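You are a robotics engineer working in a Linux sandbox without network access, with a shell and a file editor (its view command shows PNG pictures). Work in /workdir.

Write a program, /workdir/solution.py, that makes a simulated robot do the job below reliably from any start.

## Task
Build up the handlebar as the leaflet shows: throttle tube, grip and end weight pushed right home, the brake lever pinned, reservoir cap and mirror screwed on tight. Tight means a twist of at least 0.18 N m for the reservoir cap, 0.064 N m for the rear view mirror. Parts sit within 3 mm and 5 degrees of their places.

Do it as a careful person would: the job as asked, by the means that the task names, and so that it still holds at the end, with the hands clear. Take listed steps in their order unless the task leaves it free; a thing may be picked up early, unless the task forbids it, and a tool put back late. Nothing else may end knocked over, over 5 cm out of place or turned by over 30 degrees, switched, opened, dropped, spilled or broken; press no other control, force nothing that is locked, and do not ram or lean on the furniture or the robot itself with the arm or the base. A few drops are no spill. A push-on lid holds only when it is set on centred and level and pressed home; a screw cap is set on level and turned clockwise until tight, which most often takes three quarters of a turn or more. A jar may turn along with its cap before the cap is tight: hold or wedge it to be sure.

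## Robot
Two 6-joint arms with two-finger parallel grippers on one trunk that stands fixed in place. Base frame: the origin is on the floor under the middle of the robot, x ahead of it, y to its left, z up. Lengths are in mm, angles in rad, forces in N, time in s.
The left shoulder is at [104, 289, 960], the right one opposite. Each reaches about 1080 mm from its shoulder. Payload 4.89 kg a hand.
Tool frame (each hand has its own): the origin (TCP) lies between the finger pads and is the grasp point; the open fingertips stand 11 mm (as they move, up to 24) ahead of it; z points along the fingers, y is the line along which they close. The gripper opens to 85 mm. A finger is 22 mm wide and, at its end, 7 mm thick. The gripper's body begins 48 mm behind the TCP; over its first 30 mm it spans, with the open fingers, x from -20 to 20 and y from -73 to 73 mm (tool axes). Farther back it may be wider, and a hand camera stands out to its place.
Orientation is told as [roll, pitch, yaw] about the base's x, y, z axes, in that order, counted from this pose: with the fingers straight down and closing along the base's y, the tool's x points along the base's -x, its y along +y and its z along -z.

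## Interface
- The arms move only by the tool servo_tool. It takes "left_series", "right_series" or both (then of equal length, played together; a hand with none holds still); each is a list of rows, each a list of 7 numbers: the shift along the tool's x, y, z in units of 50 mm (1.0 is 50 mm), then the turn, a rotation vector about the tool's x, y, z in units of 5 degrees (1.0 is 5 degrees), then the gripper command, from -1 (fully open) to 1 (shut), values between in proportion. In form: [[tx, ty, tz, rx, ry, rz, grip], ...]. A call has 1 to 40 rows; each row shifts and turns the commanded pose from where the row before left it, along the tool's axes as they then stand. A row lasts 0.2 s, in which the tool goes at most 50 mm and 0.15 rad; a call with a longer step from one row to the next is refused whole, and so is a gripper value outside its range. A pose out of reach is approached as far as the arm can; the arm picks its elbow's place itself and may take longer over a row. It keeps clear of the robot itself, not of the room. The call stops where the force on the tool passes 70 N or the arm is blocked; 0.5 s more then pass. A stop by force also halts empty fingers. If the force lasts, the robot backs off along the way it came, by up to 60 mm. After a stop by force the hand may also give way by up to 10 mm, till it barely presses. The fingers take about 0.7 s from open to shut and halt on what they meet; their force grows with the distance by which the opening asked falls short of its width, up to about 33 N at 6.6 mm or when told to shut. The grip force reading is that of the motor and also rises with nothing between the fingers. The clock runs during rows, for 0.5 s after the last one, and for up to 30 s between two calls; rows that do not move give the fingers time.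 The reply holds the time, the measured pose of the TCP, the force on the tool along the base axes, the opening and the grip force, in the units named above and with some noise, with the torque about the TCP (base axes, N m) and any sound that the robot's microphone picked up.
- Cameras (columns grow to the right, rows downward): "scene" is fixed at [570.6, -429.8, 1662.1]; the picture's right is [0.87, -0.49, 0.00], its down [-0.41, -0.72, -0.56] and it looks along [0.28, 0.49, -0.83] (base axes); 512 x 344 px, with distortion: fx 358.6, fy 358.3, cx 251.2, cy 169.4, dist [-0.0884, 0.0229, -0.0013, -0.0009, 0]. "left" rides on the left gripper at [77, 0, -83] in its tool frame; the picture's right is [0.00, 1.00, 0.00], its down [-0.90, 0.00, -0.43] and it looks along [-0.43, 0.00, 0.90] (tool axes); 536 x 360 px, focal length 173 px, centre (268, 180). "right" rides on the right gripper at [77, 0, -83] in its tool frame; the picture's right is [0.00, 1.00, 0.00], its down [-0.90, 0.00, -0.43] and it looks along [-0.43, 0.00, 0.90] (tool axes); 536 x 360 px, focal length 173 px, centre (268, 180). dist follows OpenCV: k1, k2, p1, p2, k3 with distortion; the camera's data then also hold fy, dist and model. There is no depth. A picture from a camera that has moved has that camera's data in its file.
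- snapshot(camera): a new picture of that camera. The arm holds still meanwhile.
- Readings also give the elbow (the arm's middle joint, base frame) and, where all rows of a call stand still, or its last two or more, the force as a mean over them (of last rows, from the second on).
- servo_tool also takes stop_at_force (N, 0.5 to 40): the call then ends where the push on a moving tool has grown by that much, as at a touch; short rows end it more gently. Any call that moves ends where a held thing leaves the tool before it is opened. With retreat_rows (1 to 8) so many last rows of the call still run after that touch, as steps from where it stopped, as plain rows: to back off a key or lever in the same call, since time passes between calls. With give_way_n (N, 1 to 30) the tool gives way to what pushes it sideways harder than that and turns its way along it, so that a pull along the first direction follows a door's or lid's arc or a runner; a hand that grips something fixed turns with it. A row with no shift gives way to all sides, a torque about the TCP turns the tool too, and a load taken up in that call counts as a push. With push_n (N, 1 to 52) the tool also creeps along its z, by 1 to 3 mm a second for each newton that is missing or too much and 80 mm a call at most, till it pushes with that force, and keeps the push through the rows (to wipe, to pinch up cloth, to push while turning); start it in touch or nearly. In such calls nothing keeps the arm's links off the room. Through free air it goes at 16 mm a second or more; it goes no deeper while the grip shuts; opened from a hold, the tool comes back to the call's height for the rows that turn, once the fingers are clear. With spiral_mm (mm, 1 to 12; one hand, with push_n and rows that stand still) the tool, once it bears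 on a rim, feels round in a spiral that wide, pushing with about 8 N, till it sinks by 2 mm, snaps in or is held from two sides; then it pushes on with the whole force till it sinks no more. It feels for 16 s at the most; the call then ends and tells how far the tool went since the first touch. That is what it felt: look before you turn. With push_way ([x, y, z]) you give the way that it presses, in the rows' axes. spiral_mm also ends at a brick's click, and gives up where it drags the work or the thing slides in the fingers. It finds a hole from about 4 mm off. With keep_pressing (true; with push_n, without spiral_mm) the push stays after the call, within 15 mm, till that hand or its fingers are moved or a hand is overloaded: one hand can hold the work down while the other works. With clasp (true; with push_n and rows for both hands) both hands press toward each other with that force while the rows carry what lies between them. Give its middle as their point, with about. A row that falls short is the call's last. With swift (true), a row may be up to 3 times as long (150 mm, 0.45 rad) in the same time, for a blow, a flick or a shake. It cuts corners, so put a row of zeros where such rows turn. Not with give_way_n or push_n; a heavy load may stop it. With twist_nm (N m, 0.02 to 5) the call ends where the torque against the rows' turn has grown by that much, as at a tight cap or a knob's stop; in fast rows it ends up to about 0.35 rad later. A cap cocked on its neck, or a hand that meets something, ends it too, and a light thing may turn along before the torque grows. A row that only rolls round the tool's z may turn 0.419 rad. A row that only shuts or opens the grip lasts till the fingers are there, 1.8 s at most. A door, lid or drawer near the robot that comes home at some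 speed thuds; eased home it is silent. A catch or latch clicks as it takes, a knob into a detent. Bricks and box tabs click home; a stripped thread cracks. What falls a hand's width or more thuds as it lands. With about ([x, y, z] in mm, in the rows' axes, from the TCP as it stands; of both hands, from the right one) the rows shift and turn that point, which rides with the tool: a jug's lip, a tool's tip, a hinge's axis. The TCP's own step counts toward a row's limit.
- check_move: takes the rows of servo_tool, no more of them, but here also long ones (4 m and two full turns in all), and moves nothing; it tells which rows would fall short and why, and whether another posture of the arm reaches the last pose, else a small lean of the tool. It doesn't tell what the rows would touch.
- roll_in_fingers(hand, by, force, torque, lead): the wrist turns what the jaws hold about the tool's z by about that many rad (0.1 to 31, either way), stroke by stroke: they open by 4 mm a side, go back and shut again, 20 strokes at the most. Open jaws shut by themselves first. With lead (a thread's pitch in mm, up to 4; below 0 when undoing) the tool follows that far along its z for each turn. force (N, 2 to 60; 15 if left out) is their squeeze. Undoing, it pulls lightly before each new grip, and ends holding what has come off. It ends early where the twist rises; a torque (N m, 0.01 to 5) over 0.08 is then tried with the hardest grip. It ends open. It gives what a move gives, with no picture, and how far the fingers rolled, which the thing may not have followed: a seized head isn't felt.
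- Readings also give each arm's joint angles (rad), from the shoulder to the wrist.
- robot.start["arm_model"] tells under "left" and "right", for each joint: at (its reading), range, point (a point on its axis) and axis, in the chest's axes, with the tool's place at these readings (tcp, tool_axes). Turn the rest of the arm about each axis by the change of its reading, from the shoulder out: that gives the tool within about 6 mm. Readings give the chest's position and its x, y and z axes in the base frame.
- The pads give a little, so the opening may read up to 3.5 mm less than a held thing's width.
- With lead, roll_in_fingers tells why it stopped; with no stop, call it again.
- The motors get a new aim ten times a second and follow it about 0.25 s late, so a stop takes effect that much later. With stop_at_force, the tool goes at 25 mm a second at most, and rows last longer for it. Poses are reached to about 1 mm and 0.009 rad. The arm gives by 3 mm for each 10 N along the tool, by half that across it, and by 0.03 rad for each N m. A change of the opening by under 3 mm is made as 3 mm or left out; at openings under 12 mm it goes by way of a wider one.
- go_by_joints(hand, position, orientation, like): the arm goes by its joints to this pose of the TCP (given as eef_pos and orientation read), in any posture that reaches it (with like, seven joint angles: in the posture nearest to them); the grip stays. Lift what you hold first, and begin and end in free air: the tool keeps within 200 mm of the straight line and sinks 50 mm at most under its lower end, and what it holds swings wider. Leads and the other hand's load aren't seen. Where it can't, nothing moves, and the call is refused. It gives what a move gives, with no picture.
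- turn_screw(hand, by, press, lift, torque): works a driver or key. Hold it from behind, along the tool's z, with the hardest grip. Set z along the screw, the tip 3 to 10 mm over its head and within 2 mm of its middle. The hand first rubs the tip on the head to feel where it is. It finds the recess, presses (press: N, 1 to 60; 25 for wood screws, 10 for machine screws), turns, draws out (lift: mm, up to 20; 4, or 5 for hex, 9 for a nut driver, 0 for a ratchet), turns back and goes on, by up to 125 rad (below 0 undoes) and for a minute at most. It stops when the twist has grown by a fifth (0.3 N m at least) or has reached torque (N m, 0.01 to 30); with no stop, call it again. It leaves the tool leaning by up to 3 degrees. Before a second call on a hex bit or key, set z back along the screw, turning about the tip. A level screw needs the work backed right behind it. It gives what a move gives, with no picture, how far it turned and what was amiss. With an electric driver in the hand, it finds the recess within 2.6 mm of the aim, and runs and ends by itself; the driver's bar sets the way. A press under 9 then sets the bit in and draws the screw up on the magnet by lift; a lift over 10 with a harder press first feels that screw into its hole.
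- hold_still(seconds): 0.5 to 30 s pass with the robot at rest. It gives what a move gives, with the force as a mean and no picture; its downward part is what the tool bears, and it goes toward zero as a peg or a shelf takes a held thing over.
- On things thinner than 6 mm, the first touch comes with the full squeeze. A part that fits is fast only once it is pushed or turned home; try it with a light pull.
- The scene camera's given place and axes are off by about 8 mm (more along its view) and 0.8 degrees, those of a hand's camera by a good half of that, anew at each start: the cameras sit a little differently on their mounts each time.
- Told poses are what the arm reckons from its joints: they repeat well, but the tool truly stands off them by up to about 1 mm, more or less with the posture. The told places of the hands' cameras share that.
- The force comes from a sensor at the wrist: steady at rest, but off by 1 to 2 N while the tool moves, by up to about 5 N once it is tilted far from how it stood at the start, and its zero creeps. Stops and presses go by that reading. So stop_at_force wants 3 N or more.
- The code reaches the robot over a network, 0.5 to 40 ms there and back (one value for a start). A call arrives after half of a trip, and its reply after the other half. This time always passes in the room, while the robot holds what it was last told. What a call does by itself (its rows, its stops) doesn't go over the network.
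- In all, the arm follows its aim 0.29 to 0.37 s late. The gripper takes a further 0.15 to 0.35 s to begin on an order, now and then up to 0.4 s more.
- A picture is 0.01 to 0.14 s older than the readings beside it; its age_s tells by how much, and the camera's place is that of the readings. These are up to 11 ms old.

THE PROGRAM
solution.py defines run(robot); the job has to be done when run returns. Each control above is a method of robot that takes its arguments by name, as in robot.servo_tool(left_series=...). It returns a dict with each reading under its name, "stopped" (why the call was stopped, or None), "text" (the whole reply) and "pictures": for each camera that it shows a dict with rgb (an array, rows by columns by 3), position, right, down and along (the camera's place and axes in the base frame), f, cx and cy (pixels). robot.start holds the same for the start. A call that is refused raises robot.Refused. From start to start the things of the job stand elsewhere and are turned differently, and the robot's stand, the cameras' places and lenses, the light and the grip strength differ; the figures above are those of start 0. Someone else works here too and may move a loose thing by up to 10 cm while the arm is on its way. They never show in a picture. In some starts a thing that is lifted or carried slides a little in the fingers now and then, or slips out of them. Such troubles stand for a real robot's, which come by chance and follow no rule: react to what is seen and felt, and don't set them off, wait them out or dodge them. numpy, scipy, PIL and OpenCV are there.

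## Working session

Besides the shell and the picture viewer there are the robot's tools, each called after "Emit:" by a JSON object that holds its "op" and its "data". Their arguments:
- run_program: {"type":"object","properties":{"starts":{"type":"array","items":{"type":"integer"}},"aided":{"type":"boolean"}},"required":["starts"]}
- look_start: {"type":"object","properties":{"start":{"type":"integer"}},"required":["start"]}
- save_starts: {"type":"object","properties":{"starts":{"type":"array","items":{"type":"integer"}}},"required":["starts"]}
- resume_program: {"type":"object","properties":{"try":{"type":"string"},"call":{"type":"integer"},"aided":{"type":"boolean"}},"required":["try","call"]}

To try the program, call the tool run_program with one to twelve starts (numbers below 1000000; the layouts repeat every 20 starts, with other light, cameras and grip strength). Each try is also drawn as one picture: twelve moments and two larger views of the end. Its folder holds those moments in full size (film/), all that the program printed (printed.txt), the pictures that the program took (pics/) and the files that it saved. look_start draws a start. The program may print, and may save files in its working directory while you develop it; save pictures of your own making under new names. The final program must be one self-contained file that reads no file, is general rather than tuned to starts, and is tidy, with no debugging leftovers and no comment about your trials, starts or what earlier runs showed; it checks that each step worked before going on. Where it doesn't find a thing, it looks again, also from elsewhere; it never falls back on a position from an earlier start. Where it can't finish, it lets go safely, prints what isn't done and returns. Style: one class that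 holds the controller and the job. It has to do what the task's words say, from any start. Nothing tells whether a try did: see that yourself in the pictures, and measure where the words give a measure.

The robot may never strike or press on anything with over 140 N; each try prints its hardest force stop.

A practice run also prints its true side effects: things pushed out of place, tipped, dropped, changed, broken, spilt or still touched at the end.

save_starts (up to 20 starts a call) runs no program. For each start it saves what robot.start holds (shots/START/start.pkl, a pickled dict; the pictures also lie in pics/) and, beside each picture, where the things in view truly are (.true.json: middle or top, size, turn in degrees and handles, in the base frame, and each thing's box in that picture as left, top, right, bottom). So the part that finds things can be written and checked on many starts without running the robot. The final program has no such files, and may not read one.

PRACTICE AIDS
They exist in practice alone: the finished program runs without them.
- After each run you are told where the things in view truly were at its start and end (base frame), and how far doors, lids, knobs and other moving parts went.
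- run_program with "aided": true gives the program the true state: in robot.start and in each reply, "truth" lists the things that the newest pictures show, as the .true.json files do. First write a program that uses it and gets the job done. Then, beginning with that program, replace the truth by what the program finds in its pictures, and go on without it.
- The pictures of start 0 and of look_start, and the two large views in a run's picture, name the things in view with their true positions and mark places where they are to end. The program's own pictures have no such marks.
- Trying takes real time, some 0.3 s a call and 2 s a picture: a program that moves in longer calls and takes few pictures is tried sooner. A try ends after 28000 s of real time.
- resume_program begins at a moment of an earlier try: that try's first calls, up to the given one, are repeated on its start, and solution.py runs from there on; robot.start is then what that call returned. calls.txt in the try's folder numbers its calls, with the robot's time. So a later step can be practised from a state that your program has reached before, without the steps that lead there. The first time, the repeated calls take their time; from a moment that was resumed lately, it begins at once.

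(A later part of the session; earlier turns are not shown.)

```bash
cd /workdir; ls; wc -l src/*.py dev/*.py; ls runs | tail -15
```

```text
c0.py
c1.py
cal9.pkl
dev
lib.py
log.txt
m0.py
mk.sh
o1.py
o2.py
off.py
par.sh
pics
res.py
runs
sheet.py
shots
show.py
solution.py
src
start0
t1.py
t10.py
t11.py
t12.py
t13.py
t14.py
t15.py
t16.py
t17.py
t18.py
t2.py
t3.py
t4.py
t5.py
t6.py
t7.py
t8.py
t9.py
tab.py
v
   183 src/a_geo.py
   102 src/b_shapes.py
    97 src/c_parts.py
   168 src/d_motion.py
   233 src/e_vision.py
    79 src/f_plan.py
   286 src/g_job.py
    61 dev/base.py
    14 dev/e1.py
    19 dev/e10.py
    17 dev/e11.py
    18 dev/e12.py
    14 dev/e13.py
    18 dev/e14.py
    15 dev/e15.py
    16 dev/e16.py
    17 dev/e17.py
    18 dev/e18.py
    10 dev/e19.py
    28 dev/e2.py
    10 dev/e20.py
     8 dev/e21.py
    10 dev/e22.py
    12 dev/e23.py
    24 dev/e24.py
     8 dev/e25.py
    31 dev/e3.py
    23 dev/e4.py
    17 dev/e5.py
    13 dev/e6.py
     9 dev/e7.py
    19 dev/e8.py
    23 dev/e9.py
    24 dev/kin.py
    58 dev/mot.py
    66 dev/tail.py
    10 dev/tail1.py
    90 dev/vis0.py
  1868 total
024_start9
025_start9
026_start9
027_start9
028_start9
029_start0
029_start1
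029_start2
029_start3
029_start4
029_start5
029_start6
029_start7
029_start8
029_start9
```

```bash
cd /workdir; cat src/a_geo.py src/b_shapes.py
```

```text
"""Builds up a motorcycle handlebar with two arms and their hand cameras.

Lengths are in mm and poses are 4 x 4 matrices. Every thing is a list of convex solids, which serve
to find it in pictures, to tell what hides it and to keep the hands clear of it.
"""
from collections import namedtuple
from functools import lru_cache
from itertools import islice, product
from types import SimpleNamespace

import cv2
import numpy as np
from scipy.ndimage import gaussian_filter1d
from scipy.spatial import ConvexHull
from scipy.spatial.transform import Rotation

X, Y, Z = np.eye(3)
Solid = namedtuple("Solid", "points planes ends sides colour middle reach")


def unit(vector):
    return np.asarray(vector, float) / np.linalg.norm(vector)


def shift(*offset):
    pose = np.eye(4)
    pose[:3, 3] = np.hstack(offset)
    return pose


def frame(origin, z, x):
    """The pose at origin with this z axis and its x axis as near to x as can be."""
    z = unit(z)
    x = unit(x - z * np.dot(x, z))
    pose = shift(origin)
    pose[:3, :3] = np.column_stack([x, np.cross(z, x), z])
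    return pose


def inverse(pose):
    return np.linalg.inv(pose)


def carry(pose, points):
    return np.asarray(points, float) @ pose[:3, :3].T + pose[:3, 3]


def angle(a, b):
    return np.degrees(np.arccos(np.clip(unit(a) @ unit(b), -1, 1)))


def turn_of(pose):
    """A pose's rotation vector in degrees."""
    return Rotation.from_matrix(pose[:3, :3]).as_rotvec(degrees=True)


def twist(turn, about=(0, 0, 0)):
    """The turn by a rotation vector in degrees."""
    pose = np.eye(4)
    pose[:3, :3] = cv2.Rodrigues(np.radians(turn, dtype=float))[0]
    pose[:3, 3] = about - pose[:3, :3] @ about
    return pose


def swing(old, new):
    """The least rotation vector that turns the one direction into the other."""
    axis = np.cross(old, new)
    return axis / (np.linalg.norm(axis) + 1e-12) * angle(old, new)


def solid(points, colour=None):
    """The convex hull of points. An edge is its two ends and the planes of the faces that meet in it."""
    points = np.asarray(points, float)
    hull = ConvexHull(points)
    faces, corners = np.nonzero(hull.neighbors > np.arange(hull.nsimplex)[:, None])
    ends = points[hull.simplices[faces[:, None], (corners[:, None] + (1, 2)) % 3]]
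    sides = hull.equations[np.column_stack([faces, hull.neighbors[faces, corners]])]
    bent = np.abs(sides[:, 0] - sides[:, 1]).max(1) > 1e-4
    middle = (points.min(0) + points.max(0)) / 2
    return Solid(points[hull.vertices], np.unique(hull.equations.round(4), axis=0), ends[bent], sides[bent], colour,
                 middle, np.linalg.norm(points - middle, axis=1).max())


def block(xs, ys, zs, colour=None):
    return solid(list(product(xs, ys, zs)), colour)


def ring(middle, axis, radius, count=32):
    across = unit(np.cross(axis, X if abs(unit(axis)[0]) < 0.9 else Y))
    turns = np.arange(count)[:, None] * 2 * np.pi / count
    return middle + radius * (np.cos(turns) * across + np.sin(turns) * np.cross(unit(axis), across))


def rod(start, end, radius, colour=None, count=32):
    axis = np.subtract(end, start)
    return solid(np.vstack([ring(start, axis, radius, count), ring(end, axis, radius, count)]), colour)


def capsule(start, end, radius, colour=None):
    ways = np.array([unit(way) for way in product((-1, 0, 1), repeat=3) if any(way)]) * radius
    return solid(np.vstack([start + ways, end + ways]), colour)


def turned(colour, *profile):
    """A solid of revolution about z, from pairs of height and radius."""
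    return solid(np.vstack([ring(Z * height, Z, radius) for height, radius in profile]), colour)


def rounded(corners, radius, axis, ends, colour=None):
    """A slab along an axis whose outline runs round circles at these corners."""
    return solid(np.vstack([ring(corner + axis * end, axis, radius, 24) for corner in corners for end in ends]), colour)


def distance(piece, points):
    """How far points (in the solid's frame) lie outside a solid at the least; below 0 inside."""
    return (points @ piece.planes[:, :3].T + piece.planes[:, 3]).max(-1)


def entry(piece, eye, ways):
    """How far sight lines from eye (unit vectors, in the solid's frame) run till they meet a solid."""
    lengths = np.full(len(ways), np.inf)
    along = np.maximum(ways @ (piece.middle - eye), 0)
    near = np.sum((piece.middle - eye) ** 2) - along ** 2 < piece.reach ** 2
    if near.any():
        slope = ways[near] @ piece.planes[:, :3].T
        cut = -(piece.planes[:, :3] @ eye + piece.planes[:, 3]) / np.where(slope == 0, 1e-9, slope)
        first, last = np.where(slope < 0, cut, 0).max(1), np.where(slope >= 0, cut, np.inf).min(1)
        lengths[near] = np.where(first < last, first, np.inf)
    return lengths


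def sight(eye, ways, scenery, colours=None):
    """How far one sees along these lines; 0 where one would look for a colour against that same colour."""
    lengths = np.full(len(ways), 1e4)
    for pose, shape in scenery:
        local_eye, local_ways = carry(inverse(pose), eye), ways @ pose[:3, :3]
        for piece in shape:
            met = entry(piece, local_eye, local_ways)
            if colours is not None and piece.colour:
                met[np.isfinite(met) & (colours == piece.colour)] = 0
            lengths = np.minimum(lengths, met)
    return lengths


def hidden(eye, points, scenery, colours=None):
    lengths = np.linalg.norm(points - eye, axis=1)
    return sight(eye, (points - eye) / lengths[:, None], scenery, colours) < lengths - 4


def fill(shape, spacing, depth=np.inf):
    """Points spread through the solids of a shape, down to this depth under their surface."""
    clouds = []
    for piece in shape:
        gap = max(spacing, piece.reach / 12)
        lines = [np.linspace(low, high, int((high - low) / gap) + 2)
                 for low, high in zip(piece.points.min(0), piece.points.max(0))]
        grid = np.stack(np.meshgrid(*lines), -1).reshape(-1, 3)
        outside = distance(piece, grid)
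        clouds += [grid[(outside < 0.01) & (outside > -depth)], piece.points[::len(piece.points) // 24 + 1]]
    return np.vstack(clouds)


def silhouette(piece, eye, gap):
    """Points on a solid's outline as seen from eye, gap rad apart, and the outward normals there."""
    facing = piece.sides[..., :3] @ eye + piece.sides[..., 3] > 0
    starts, ends = piece.ends[facing[:, 0] != facing[:, 1]].transpose(1, 0, 2)
    normals = np.cross(starts - eye, ends - starts)
    lengths = np.linalg.norm(normals, axis=1) + 1e-9
    normals *= (np.sign(((starts - piece.middle) * normals).sum(1)) / lengths)[:, None]
    marks = np.r_[0, np.cumsum(lengths / (((starts + ends) / 2 - eye) ** 2).sum(1))]
    gap = max(gap, marks[-1] / 300)
    spots = np.interp(np.arange(gap / 2, marks[-1], gap), marks, np.arange(len(marks)))
    edge = spots.astype(int)
    return starts[edge] + (ends - starts)[edge] * (spots - edge)[:, None], normals[edge]



def sample(image, pixels):
    """An image's values at an array of pixel places."""
    places = pixels.reshape(-1, 2).astype(np.float32)
    grid = np.resize(places, (len(places) // 1024 + 1, 1024, 2))
    values = cv2.remap(image, grid, None, cv2.INTER_LINEAR, borderMode=cv2.BORDER_REPLICATE)
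    return values.reshape(-1, *image.shape[2:])[:len(places)].reshape(pixels.shape[:-1] + image.shape[2:])

# The robot. A hand's solids are given in its tool frame.
HANDS = ("left", "right")
OTHER = {"left": "right", "right": "left"}
SIDE = {"left": 1, "right": -1}
DOWN = frame((0, 0, 0), -Z, -X)
UPPER_ARM, FOREARM, ARM_OFFSET, KNUCKLE, WRIST, ARM_RADIUS = 425, 392, 134, 100, 242, 58
CAMERA = frame((77, 0, -83), (-0.4308, 0, 0.9024), Y)


def fingertip(opening):
    """How far the fingertips stand ahead of the TCP."""
    return np.sqrt(57.15 ** 2 - (opening / 2 - 5.2) ** 2) - 33.15


@lru_cache(maxsize=None)
def hand_shape(opening):
    gap, tip = opening / 2, fingertip(opening)
    crank = np.radians(39.2 - 46 * opening / 85)
    elbow = (30.6 + 31.7 * np.cos(crank), -84 + 31.7 * np.sin(crank))

    def link(side, half, radius, *joints):
        return rounded([np.array([0, side * y, z]) for y, z in joints], radius, X, (-half, half), "black")

    pieces = []
    for side in (-1, 1):
        pieces += [block((-11, 11), (side * gap, side * (gap + 7.5)), (tip - 38, tip), "black"),
                   block((-7, 7), (side * (gap + 4), side * (gap + 11)), (tip - 42, tip - 5), "black"),
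                   link(side, 13.5, 6, (gap + 7.7, tip - 44.5), (gap + 25.7, tip - 51)),
                   link(side, 19.5, 6, (13.2, -78), (gap + 7.7, tip - 44.5)),
                   link(side, 13.5, 7, (gap + 25.7, tip - 51), elbow, (30.6, -84))]
    palm = solid([*product((-19, 19), (-20, 20), (-49,)), *product((-26, 26), (-42, 42), (-78, -104))], "black")
    return pieces + [palm, rod(Z * -102, Z * -200, 39, count=12), block((-58, -30), (-19, 19), (-118, -80)),
                     block((36, 96), (-15, 15), (-116, -81))]


@lru_cache(maxsize=None)
def hand_points(opening):
    return fill(hand_shape(opening), 7, depth=4)


# The jig has its origin on the board under the bar, which points to -y; the board has it in the middle of its top.
# A part has its origin at its leading end, and its z points back along the way that it goes on.
BAR = Z * 80
PIVOT = np.array([40, 50.3, 80])
RESERVOIR = np.array([43.8, 110.2, 0])
BOSS = np.array([0, 74, 0])
LEVER_LINE = [np.array([x, y, 0]) for x, y in ((6, -11), (12.5, -23), (22.3, -60), (20, -108), (26, -143))]
SHAPES = {
    "board": [block((-165, 165), (-360, 360), (-14, 0), "wood")],
    "holders": [rod((125, -110, 0), (125, -110, 21), 7.3, "brown", 12), rod((125, 290, 0), (125, 290, 27.5), 13.5, "brown", 12),
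                block((-128, -102), (-120, -106), (0, 7), "brown"), block((-128, -102), (-79, -73), (0, 17), "brown"),
                *(block((-116, -74), (y - 3, y + 3), (0, 23), "brown") for y in (187, 264)),
                *(block((-113, -77), (y - 3, y + 3), (0, 22), "brown") for y in (-298, -217)),
                *(block((82, 132), (y - 3, y + 3), (0, 11.5), "brown") for y in (-267, -177))],
    "bench": [block((-215, 700), (-1000, 1000), (-100, -14))],
    "leaflet": [solid([*product((-96, 96), (-210, 210), (0,)), (0, -210, 265), (0, 210, 265)], "white")],
    "jig": [rounded([np.array([x, y, 0]) for x in (-40, 70) for y in (-32, 162)], 8.2, Z, (0.7, 9.1), "blue"),
            block((-16.3, 16.3), (136.5, 165.5), (9, 96), "blue"),
            rod(BAR + Y * -117.8, BAR + Y * 167, 11, "steel"),
            rod(BAR + Y * 11, BAR + Y * 42.7, 21, "black"),
            block((-6.4, 6.4), (19.5, 33.7), (100, 106), "red"),
            block((-25, -19), (20.5, 33), (74.5, 84), "yellow"),
            rod(BAR + Y * 63, BAR + Y * 85, 16.5, "black"),
            rod(BOSS + Z * 90, BOSS + Z * 113, 9, "black"),
            block((25.6, 53), (23.8, 62), (71, 75.3), "black"),
            block((25.8, 53), (37.2, 62.4), (84.6, 89.4), "black"),
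            block((10, 44), (63, 83), (72, 88), "black"),
            rod((40, 62, 80), (40, 128, 80), 11.2, "black"),
            rod(RESERVOIR + Z * 88, RESERVOIR + Z * 116.2, 21.2, "white")],
    "tube": [turned("white", (5.5, 13), (125, 13)), turned("white", (0, 17), (5.5, 17))],
    "grip": [turned("black", (4, 17.5), (118.3, 17.5)), turned("black", (0, 21.3), (4, 21.3))],
    "weight": [turned("red", (34, 14.8), (56, 14.8), (60, 12)), turned("steel", (0.5, 7.2), (2.5, 8.5), (34, 8.5))],
    "lever": [*(rounded(ends, 5.2, Z, (-4, 4), "steel") for ends in zip(LEVER_LINE, LEVER_LINE[1:])),
              block((-10, 10), (-10, 10), (-4, 4), "steel"), capsule(LEVER_LINE[-1], LEVER_LINE[-1], 8.3, "steel")],
    "pin": [turned("yellow", (20, 6.5), (32, 6.5)), turned("yellow", (0, 3), (20, 3))],
    "diaphragm": [turned("black", (9, 19.7), (11.6, 19.7)), turned("black", (0, 15), (2, 17), (9, 17))],
    "plate": [turned("yellow", (8, 18.8), (11.2, 18.8)), turned("yellow", (0, 12), (8, 12))],
    "cap": [turned("black", (0.5, 23.5), (2.5, 25), (16.5, 25), (17.6, 24))],
    "mirror": [rounded([np.array([0, y, z]) for y in (-19, 29) for z in (128.6, 137)], 23.8, X, (-7.8, 7.8), "black"),
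               turned("black", (30, 4), (85, 4)), rod((0, 0, 85), (0, 4, 106), 4, "black"),
               turned("steel", (0, 4.5), (11, 4.5)), turned("steel", (11, 7), (30, 7))],
}

# Colours as logarithms against the board's wood: red over green, blue over green, and the range of green.
COLOURS = {"wood": (0, 0, -0.7, 0.3), "bench": (-0.38, 0.15, -0.9, 0.2), "blue": (-0.36, 0.5, -1.5, -0.05),
           "steel": (-0.15, 0.29, -0.6, 0.8), "black": (-0.11, 0.27, -3, -0.6), "white": (-0.12, 0.2, -0.3, 0.9),
           "red": (0.95, 0.12, -1.9, -0.2), "yellow": (0, -0.72, -0.9, 0.65), "brown": (0.2, -0.27, -2.4, -0.3)}


def colour_maps(rgb, wood):
    """How well each pixel fits each colour, from 0 to 1, given how the board's wood looks in this picture."""
    seen = np.log(rgb + np.float32(20))
    misfits = {}
    for name, (red, blue, darkest, brightest) in COLOURS.items():
        green = np.clip(np.arange(256), wood[1] * np.exp(darkest), wood[1] * np.exp(brightest))
        shades = np.minimum(green[:, None] * wood / wood[1] * np.exp([red, 0, blue]), 255)
        off = seen - np.log(shades + 20).astype(np.float32)[rgb[..., 1].astype(int)]
        spread = np.hypot((0.06, 0.09), np.multiply((red, blue), 0.17)).astype(np.float32)
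        misfits[name] = np.sum(((off[..., ::2] - off[..., 1:2]) / spread) ** 2, -1) + (off[..., 1] / 0.2) ** 2
    least = np.minimum(np.min(list(misfits.values()), 0), 12)
    return {name: 1 / (1 + np.maximum(misfit - least, 0) ** 2 / 9) for name, misfit in misfits.items()}
```

```bash
cd /workdir; cat src/c_parts.py src/d_motion.py
```

```text
@lru_cache(maxsize=None)
def cloud(name):
    return fill(SHAPES[name], 6)


def lowest(name, pose):
    return min(carry(pose, piece.points)[:, 2].min() for piece in SHAPES[name])


@lru_cache(maxsize=None)
def landmarks(name):
    """The middle of a thing's first solid and, by colour, points inside it (weight above 0) and round it (below 0)."""
    shape = [piece for piece in SHAPES[name] if piece.colour]
    size = np.ptp(cloud(name), axis=0).max()
    skin = 5 + size / 40
    points = np.random.default_rng(0).uniform(cloud(name).min(0) - 2 * skin, cloud(name).max(0) + 2 * skin, (40000, 3))
    gaps = np.array([distance(piece, points) for piece in shape])
    marks = {piece.colour: [] for piece in shape}
    for piece, gap in zip(shape, gaps):
        count = round(60 * piece.reach / sum(other.reach for other in shape))
        for chosen, weight in ((gap < 0, 1 / 60), ((gaps.min(0) > skin / 2) & (gap < skin * 1.5), -1 / 60)):
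            marks[piece.colour] += [(*point, weight) for point in points[chosen][:count]]
    return shape[0].middle, {colour: np.array(rows) for colour, rows in marks.items()}


def grasps(spot, down, alongs, width, insets, leans):
    """Tool poses in a part's frame, each with a cost, whose pads close on spot this far behind their ends."""
    return [(abs(lean) / 2 + 15 * first + 10 * second, frame(spot, down, along) @ twist(Y * lean)
             @ shift(10 * np.sin(np.radians(lean)), 0, inset - fingertip(width)))
            for (first, along), (second, inset) in product(enumerate(alongs), enumerate(insets))
            for lean in sorted({*leans, *np.negative(leans)})]


# home: its place on the jig. ready: where it waits to go in, from home. short: how far from home it may be let go.
# holder: its place on the board. opening, squeeze, width: the fingers before, as told and as read when they hold it.
# pace: mm a row when it is carried. watch: the ways from which the other hand looks on.
Part = namedtuple("Part", "home ready short holder opening squeeze width pace watch grasps")
BLADE = unit(LEVER_LINE[1] - LEVER_LINE[2])
PARTS = {
    "tube": Part(frame((0, 10, 80), -Y, Z), Y * -143, 0, frame((-95, -195.5, 28), -Y, Z), 50, 0, 26, 25, [(-1, 0.4, 0.6)],
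                 grasps(Z * 65, -X, (-Z, Z), 26, (14, 10), (0, 20, 35))),
    "grip": Part(frame((0, 4.5, 80), -Y, Z), Y * -135, 0, frame((-95, 289.5, 32), -Y, Z), 44, 0, 33, 15, [(0, 0.3, 1)],
                 grasps(Z * 57, -X, (-Z, Z), 33, (15, 11, 7), (0, 15))),
    "weight": Part(frame((0, -84, 80), -Y, Z), Y * -49, 0, frame((-115, -66, 22), -Y, Z), 50, 0, 30, 25, [(-1, 0.4, 0.6)],
                   grasps(Z * 46, -X, (-Z, Z), 30, (11,), (0, 20, 35))),
    "lever": Part(shift(PIVOT), np.array([2, -30, 12]), 0, shift(95, -165, 16), 28, 0, 11, 25, [(-0.3, 0.8, 0.8)],
                  grasps((18.8, -47, 0), -Z, (BLADE, -BLADE), 11, (9, 3), (0, 15, 30, 45))),
    "pin": Part(shift(PIVOT - Z * 11), Z * 32, 11, None, 28, 0, 13, 25, [(-1, 0.3, 0.6), (0, -1, 0.6)],
                grasps(Z * 27, -Z, (X,), 13, (5,), (0, 20, 35)) + grasps(Z * 26, -X, (Z, -Z), 13, (3.6,), (0, 25, 38, 45, 52))),
    "diaphragm": Part(shift(RESERVOIR + Z * 107), Z * 27, 8, None, 0, 13, 13, 25, [(-0.5, 1, 0.6)],
                      grasps(Z * 6, -Z, (X,), 0, (3,), (0, 8, 15))),
    "plate": Part(shift(RESERVOIR + Z * 111.5), Z * 25, 6, None, 54, 0, 38, 25, [(-0.5, 1, 0.6)],
                  grasps(Z * 9.5, -Z, (X,), 38, (4.5, 3), (0, 12, 25))),
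    "cap": Part(shift(RESERVOIR + Z * 107.5), Z * 28, 4.5, None, 66, 0, 50, 25, [(-0.5, 1, 0.6)],
                grasps(Z * 10, -Z, (X,), 50, (5.5,), (0, 12, 25))),
    "mirror": Part(shift(BOSS + Z * 102), Z * 24, 4, shift(125, 290, 1), 40, 0, 16, 25, [(-1, 0, 0.4), (0, -1, 0.5)],
                   grasps(Z * 128, -Z, (Y, -Y), 16, (17,), (0, 10, 20, 30))),
}
ROUND = {"tube", "grip", "weight", "pin", "diaphragm", "plate", "cap"}

# How far a pose is likely to be off before a fit: three shifts, then three turns in degrees.
FLAT, ASKEW = (10, 10, 0.7, 0.3, 0.3, 15), (10, 10, 5, 10, 10, 15)
HELD, STEADY, DRIFT = (6, 1.5, 6, 2, 8, 3), (2, 2, 1, 0.1, 0.1, 1), (0.8, 0.8, 0.8, 0.15, 0.15, 0.15)
# How a thing may rest: its turn from upright, the height over the board's top that bears it, the yaws to try.
BENCH, BENCH_EDGE = -14, -215
LEVELS = (0, BENCH, 9)
UPRIGHT, LYING = np.eye(4), twist(X * 90)
DISC_RESTS = [*((twist(X * lean), level, 1, FLAT) for lean in (0, 180) for level in LEVELS),
              *((twist(X * lean), level, 12, ASKEW) for lean in (20, 50) for level in (0, BENCH))]
RESTS = {"leaflet": [(UPRIGHT, BENCH, 60, (30, 30, 1, 0.3, 0.3, 15))],
         "mirror": [(UPRIGHT, 1, 24, (10, 10, 2, 2, 2, 15)),
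                    *((twist(Y * lean), level, 48, ASKEW) for lean in (90, -90) for level in (0, BENCH))],
         **{name: [(LYING, level, 36, ASKEW) for level in LEVELS] for name in ("tube", "grip", "weight")},
         "lever": [(UPRIGHT, 8, 90, FLAT),
                   *((turn, level, 90, ASKEW) for turn in (UPRIGHT, twist(Y * 180)) for level in (0, BENCH))],
         **{name: DISC_RESTS for name in ("cap", "diaphragm", "plate")},
         "pin": [*((UPRIGHT, level, 1, FLAT) for level in LEVELS), *((LYING, level, 18, ASKEW) for level in LEVELS)]}
FOUND, SURE = 0.33, 0.5


def placed(name, pose, slack=ASKEW):
    """A thing at a pose, in the base frame or, once it has a hand, in that hand's tool frame."""
    return SimpleNamespace(name=name, pose=pose, middle=cloud(name).mean(0), hand=None, slack=slack)


def turns(name, pose):
    """The poses in which a part looks as it does in this one."""
    if name not in ROUND:
        return [pose]
    level = frame(pose[:3, 3], pose[:3, 2], Z if abs(pose[2, 2]) < 0.97 else X)
    return [level @ twist(Z * roll) for roll in range(0, 360, 10)]


STANDOFF, LIFT = 55, Z * 40
ON_JIG = (2, 6, 2, 3, 3, 3)


class Handlebar:
    """The controller and the job. A step that goes wrong raises RuntimeError and is tried anew."""

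    def __init__(self, robot):
        self.robot = robot
        self.reply = dict(robot.start)
        self.lens = robot.start["pictures"]["left"]
        self.shoulders = {hand: carry(shift(robot.start["chest position"]), robot.start["arm_model"][hand]["point"][0])
                          for hand in HANDS}
        self.opening = {hand: 85 for hand in HANDS}
        self.mounts = {hand: SimpleNamespace(pose=CAMERA, middle=np.zeros(3), hand=hand) for hand in HANDS}
        self.wood = {}
        self.things = {}
        self.reserved = {hand: [] for hand in HANDS}

    # ---- Readings and plain moves

    def tool(self, hand):
        pose = shift(self.reply[hand + "_eef_pos"])
        pose[:3, :3] = Rotation.from_euler("xyz", self.reply[hand + "_orientation"]).as_matrix()
        return pose @ DOWN

    def width(self, hand):
        return self.reply[hand + "_grip_width"]

    def force(self, hand):
        return np.array(self.reply[hand + "_contact_force"])

    def load(self, hand):
        return next((thing for thing in self.things.values() if thing.hand == hand), None)

    def where(self, thing, view=None):
        """A thing's pose in the base frame, now or when a view was taken. A held thing keeps its pose in the hand."""
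        if thing.hand is None:
            return thing.pose
        return (view.tools[thing.hand] if view else self.tool(thing.hand)) @ thing.pose

    def follow(self, hand, poses, **options):
        """Sends the tool through these poses, one a row, and tells why it stopped short, if it did."""
        grip = float(np.clip(1 - 2 * self.opening[hand] / 85, -1, 1))
        steps = [inverse(old) @ new for old, new in zip([self.tool(hand), *poses], poses)]
        rows = [[*map(float, step[:3, 3] / 50), *map(float, turn_of(step) / 5), grip] for step in steps]
        for first in range(0, len(rows), 40):
            self.reply.update(self.robot.servo_tool(**{hand + "_series": rows[first:first + 40]}, **options))
            if self.reply["stopped"]:
                break
        return self.reply["stopped"]

    def set_fingers(self, hand, opening):
        self.opening[hand] = opening
        self.follow(hand, [self.tool(hand)] * 2)

    def slide(self, hand, goal, step=10, **options):
        """Moves straight to a pose and tells whether something stopped the tool on the way."""
        poses = self.line(hand, self.tool(hand), goal, step)
        return bool(self.follow(hand, poses + poses[-1:], **options))

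    # ---- Reach and clearance

    def posture(self, hand, tool):
        """For a tool pose: the reach to spare (below 0 if there is none), the wrist's roll and the arm's joints."""
        shoulder, offset, axis = self.shoulders[hand], -SIDE[hand] * ARM_OFFSET, tool[:3, 2]
        wrist = tool[:3, 3] - WRIST * axis
        x, y, _ = wrist - shoulder
        heading = np.arctan2(y, x) - np.arcsin(offset / max(np.hypot(x, y), ARM_OFFSET))
        aside = np.array([-np.sin(heading), np.cos(heading), 0])
        bend = np.cross(axis, aside)
        knuckle = wrist - KNUCKLE * unit(bend)
        line = knuckle - offset * aside - shoulder
        span = np.linalg.norm(line)
        along = (span + (UPPER_ARM ** 2 - FOREARM ** 2) / span) / 2
        rise = np.sqrt(max(UPPER_ARM ** 2 - along ** 2, 0))
        elbow = shoulder + (along * line + rise * np.cross(line, aside)) / span
        roll = np.degrees(np.arctan2(bend @ tool[:3, 1], -bend @ tool[:3, 0]))
        spare = min(UPPER_ARM + FOREARM - 6 - span, span - 260, 4 * (170 - abs(roll)),
                    300 * (np.linalg.norm(bend) - 0.3), 300 * (-axis[2] - 0.1))
        joints = [tool[:3, 3] - 185 * axis, wrist, knuckle, shoulder + line, elbow, elbow + offset * aside]
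        return spare, roll, np.array(joints)

    def spare(self, hand, tools):
        return min(self.posture(hand, tool)[0] for tool in tools)

    def arm(self, hand, tool, opening):
        """An arm's solids in groups, each with the pose that it is given in."""
        joints = self.posture(hand, tool)[2]
        links = [capsule(start, end, ARM_RADIUS - 8) for start, end in zip(joints, joints[1:])]
        return [(tool, hand_shape(round(opening))), (np.eye(4), links)]

    def obstacles(self, hand, ignore=()):
        other = OTHER[hand]
        groups = [(self.where(thing), SHAPES[name]) for name, thing in self.things.items()
                  if thing.hand != hand and name not in ignore]
        if other not in ignore:
            for tool in [self.tool(other), *self.reserved[other]]:
                groups += self.arm(other, tool, self.width(other))
        return groups

    def clearance(self, hand, tools, opening, obstacles, load=None):
        """The least gap, up to 40 mm, between obstacles and the arm, with a load if given, at these tool poses."""
        points = hand_points(round(opening))
        if load:
            points = np.vstack([points, carry(load.pose, cloud(load.name))])
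        clouds = np.array([carry(tool, points) for tool in tools])
        hubs, reach = clouds.mean(1), np.linalg.norm(points - points.mean(0), axis=1).max()
        joints = np.array([self.posture(hand, tool)[2] for tool in tools])
        links = np.linspace(joints[:, :-1], joints[:, 1:], 7).reshape(-1, 3)
        least = 40
        for pose, shape in obstacles:
            local = inverse(pose)
            local_hubs, local_links = carry(local, hubs), carry(local, links)
            for piece in shape:
                near = np.linalg.norm(local_links - piece.middle, axis=1) < piece.reach + ARM_RADIUS + least
                least = distance(piece, local_links[near]).min(initial=least + ARM_RADIUS) - ARM_RADIUS
                spots = clouds[distance(piece, local_hubs) < reach + least].reshape(-1, 3)
                near = np.sum((spots - carry(pose, piece.middle)) ** 2, 1) < (piece.reach + max(least, 0)) ** 2
                least = distance(piece, carry(local, spots[near])).min(initial=least)
        return least

    # ---- Moves through free air

    def line(self, hand, start, end, step):
        """Poses on the straight way between two, with the wrist rolling the way round that its range allows."""
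        tilt = swing(start[:3, 2], end[:3, 2])
        roll = turn_of(inverse(twist(tilt) @ start) @ end)[2]
        roll += 360 * round((self.posture(hand, end)[1] - self.posture(hand, start)[1] - roll) / 360)
        way, origin = end[:3, 3] - start[:3, 3], start[:3, 3]
        count = int(max(np.linalg.norm(way) / step, np.hypot(np.linalg.norm(tilt), roll) / min(8, 1 + step / 3))) + 1
        return [shift(way * part) @ twist(tilt * part, origin) @ start @ twist(Z * roll * part)
                for part in np.arange(1, count + 1) / count]

    def route(self, hand, goal):
        """The corners of the shortest clear way to a pose: straight, or up, across and down."""
        start, obstacles, load = self.tool(hand), self.obstacles(hand), self.load(hand)
        ends = [self.clearance(hand, [pose], self.width(hand), obstacles, load) for pose in (start, goal)]
        margin = min(15, min(ends) - 1)
        ways = [[start, goal]]
        for rise, back in product((0, 30, 70, 120, 180, 250), (0, 60, 150)):
            level = max(start[2, 3], goal[2, 3]) + rise
            high = [shift(-back * (pose[0, 3] > 700), 0, level - pose[2, 3]) @ pose for pose in (start, goal)]
            halfway = [shift((high[1] - high[0])[:3, 3]) @ high[0], shift((high[0] - high[1])[:3, 3]) @ high[1]]
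            ways += [[start, *high, goal], *([start, high[0], turned_at, high[1], goal] for turned_at in halfway)]
        ways.sort(key=lambda way: np.linalg.norm(np.diff(np.array(way)[:, :3, 3], axis=0), axis=1).sum() + 20 * len(way))
        limit = min(0, self.spare(hand, [start]) - 1)
        for way in ways:
            legs = [self.line(hand, old, new, 25) for old, new in zip(way, way[1:])]
            gaps = [margin, *[12] * (len(legs) - 2), margin]
            if all(self.spare(hand, leg) > limit for leg in legs) and all(
                    self.clearance(hand, leg, self.width(hand), obstacles, load) >= gap for leg, gap in zip(legs, gaps)):
                return way
        return None

    def go(self, hand, goal, way=None):
        way = way or self.route(hand, goal)
        if way is None:
            raise RuntimeError(f"the {hand} hand has no clear way")
        load = self.load(hand)
        step = PARTS[load.name].pace if load else 45
        poses = [pose for old, new in zip(way, way[1:]) for pose in self.line(hand, old, new, step)]
        stopped = self.follow(hand, poses + poses[-1:] * 2)
        if stopped or np.linalg.norm((self.tool(hand) - goal)[:3, 3]) > 5:
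            raise RuntimeError(f"the {hand} hand did not get where it was sent ({stopped})")

    def park(self, hand):
        rest = shift(500, SIDE[hand] * 480, 1100) @ DOWN
        if np.linalg.norm((self.tool(hand) - rest)[:3, 3]) > 10:
            self.go(hand, rest)
```

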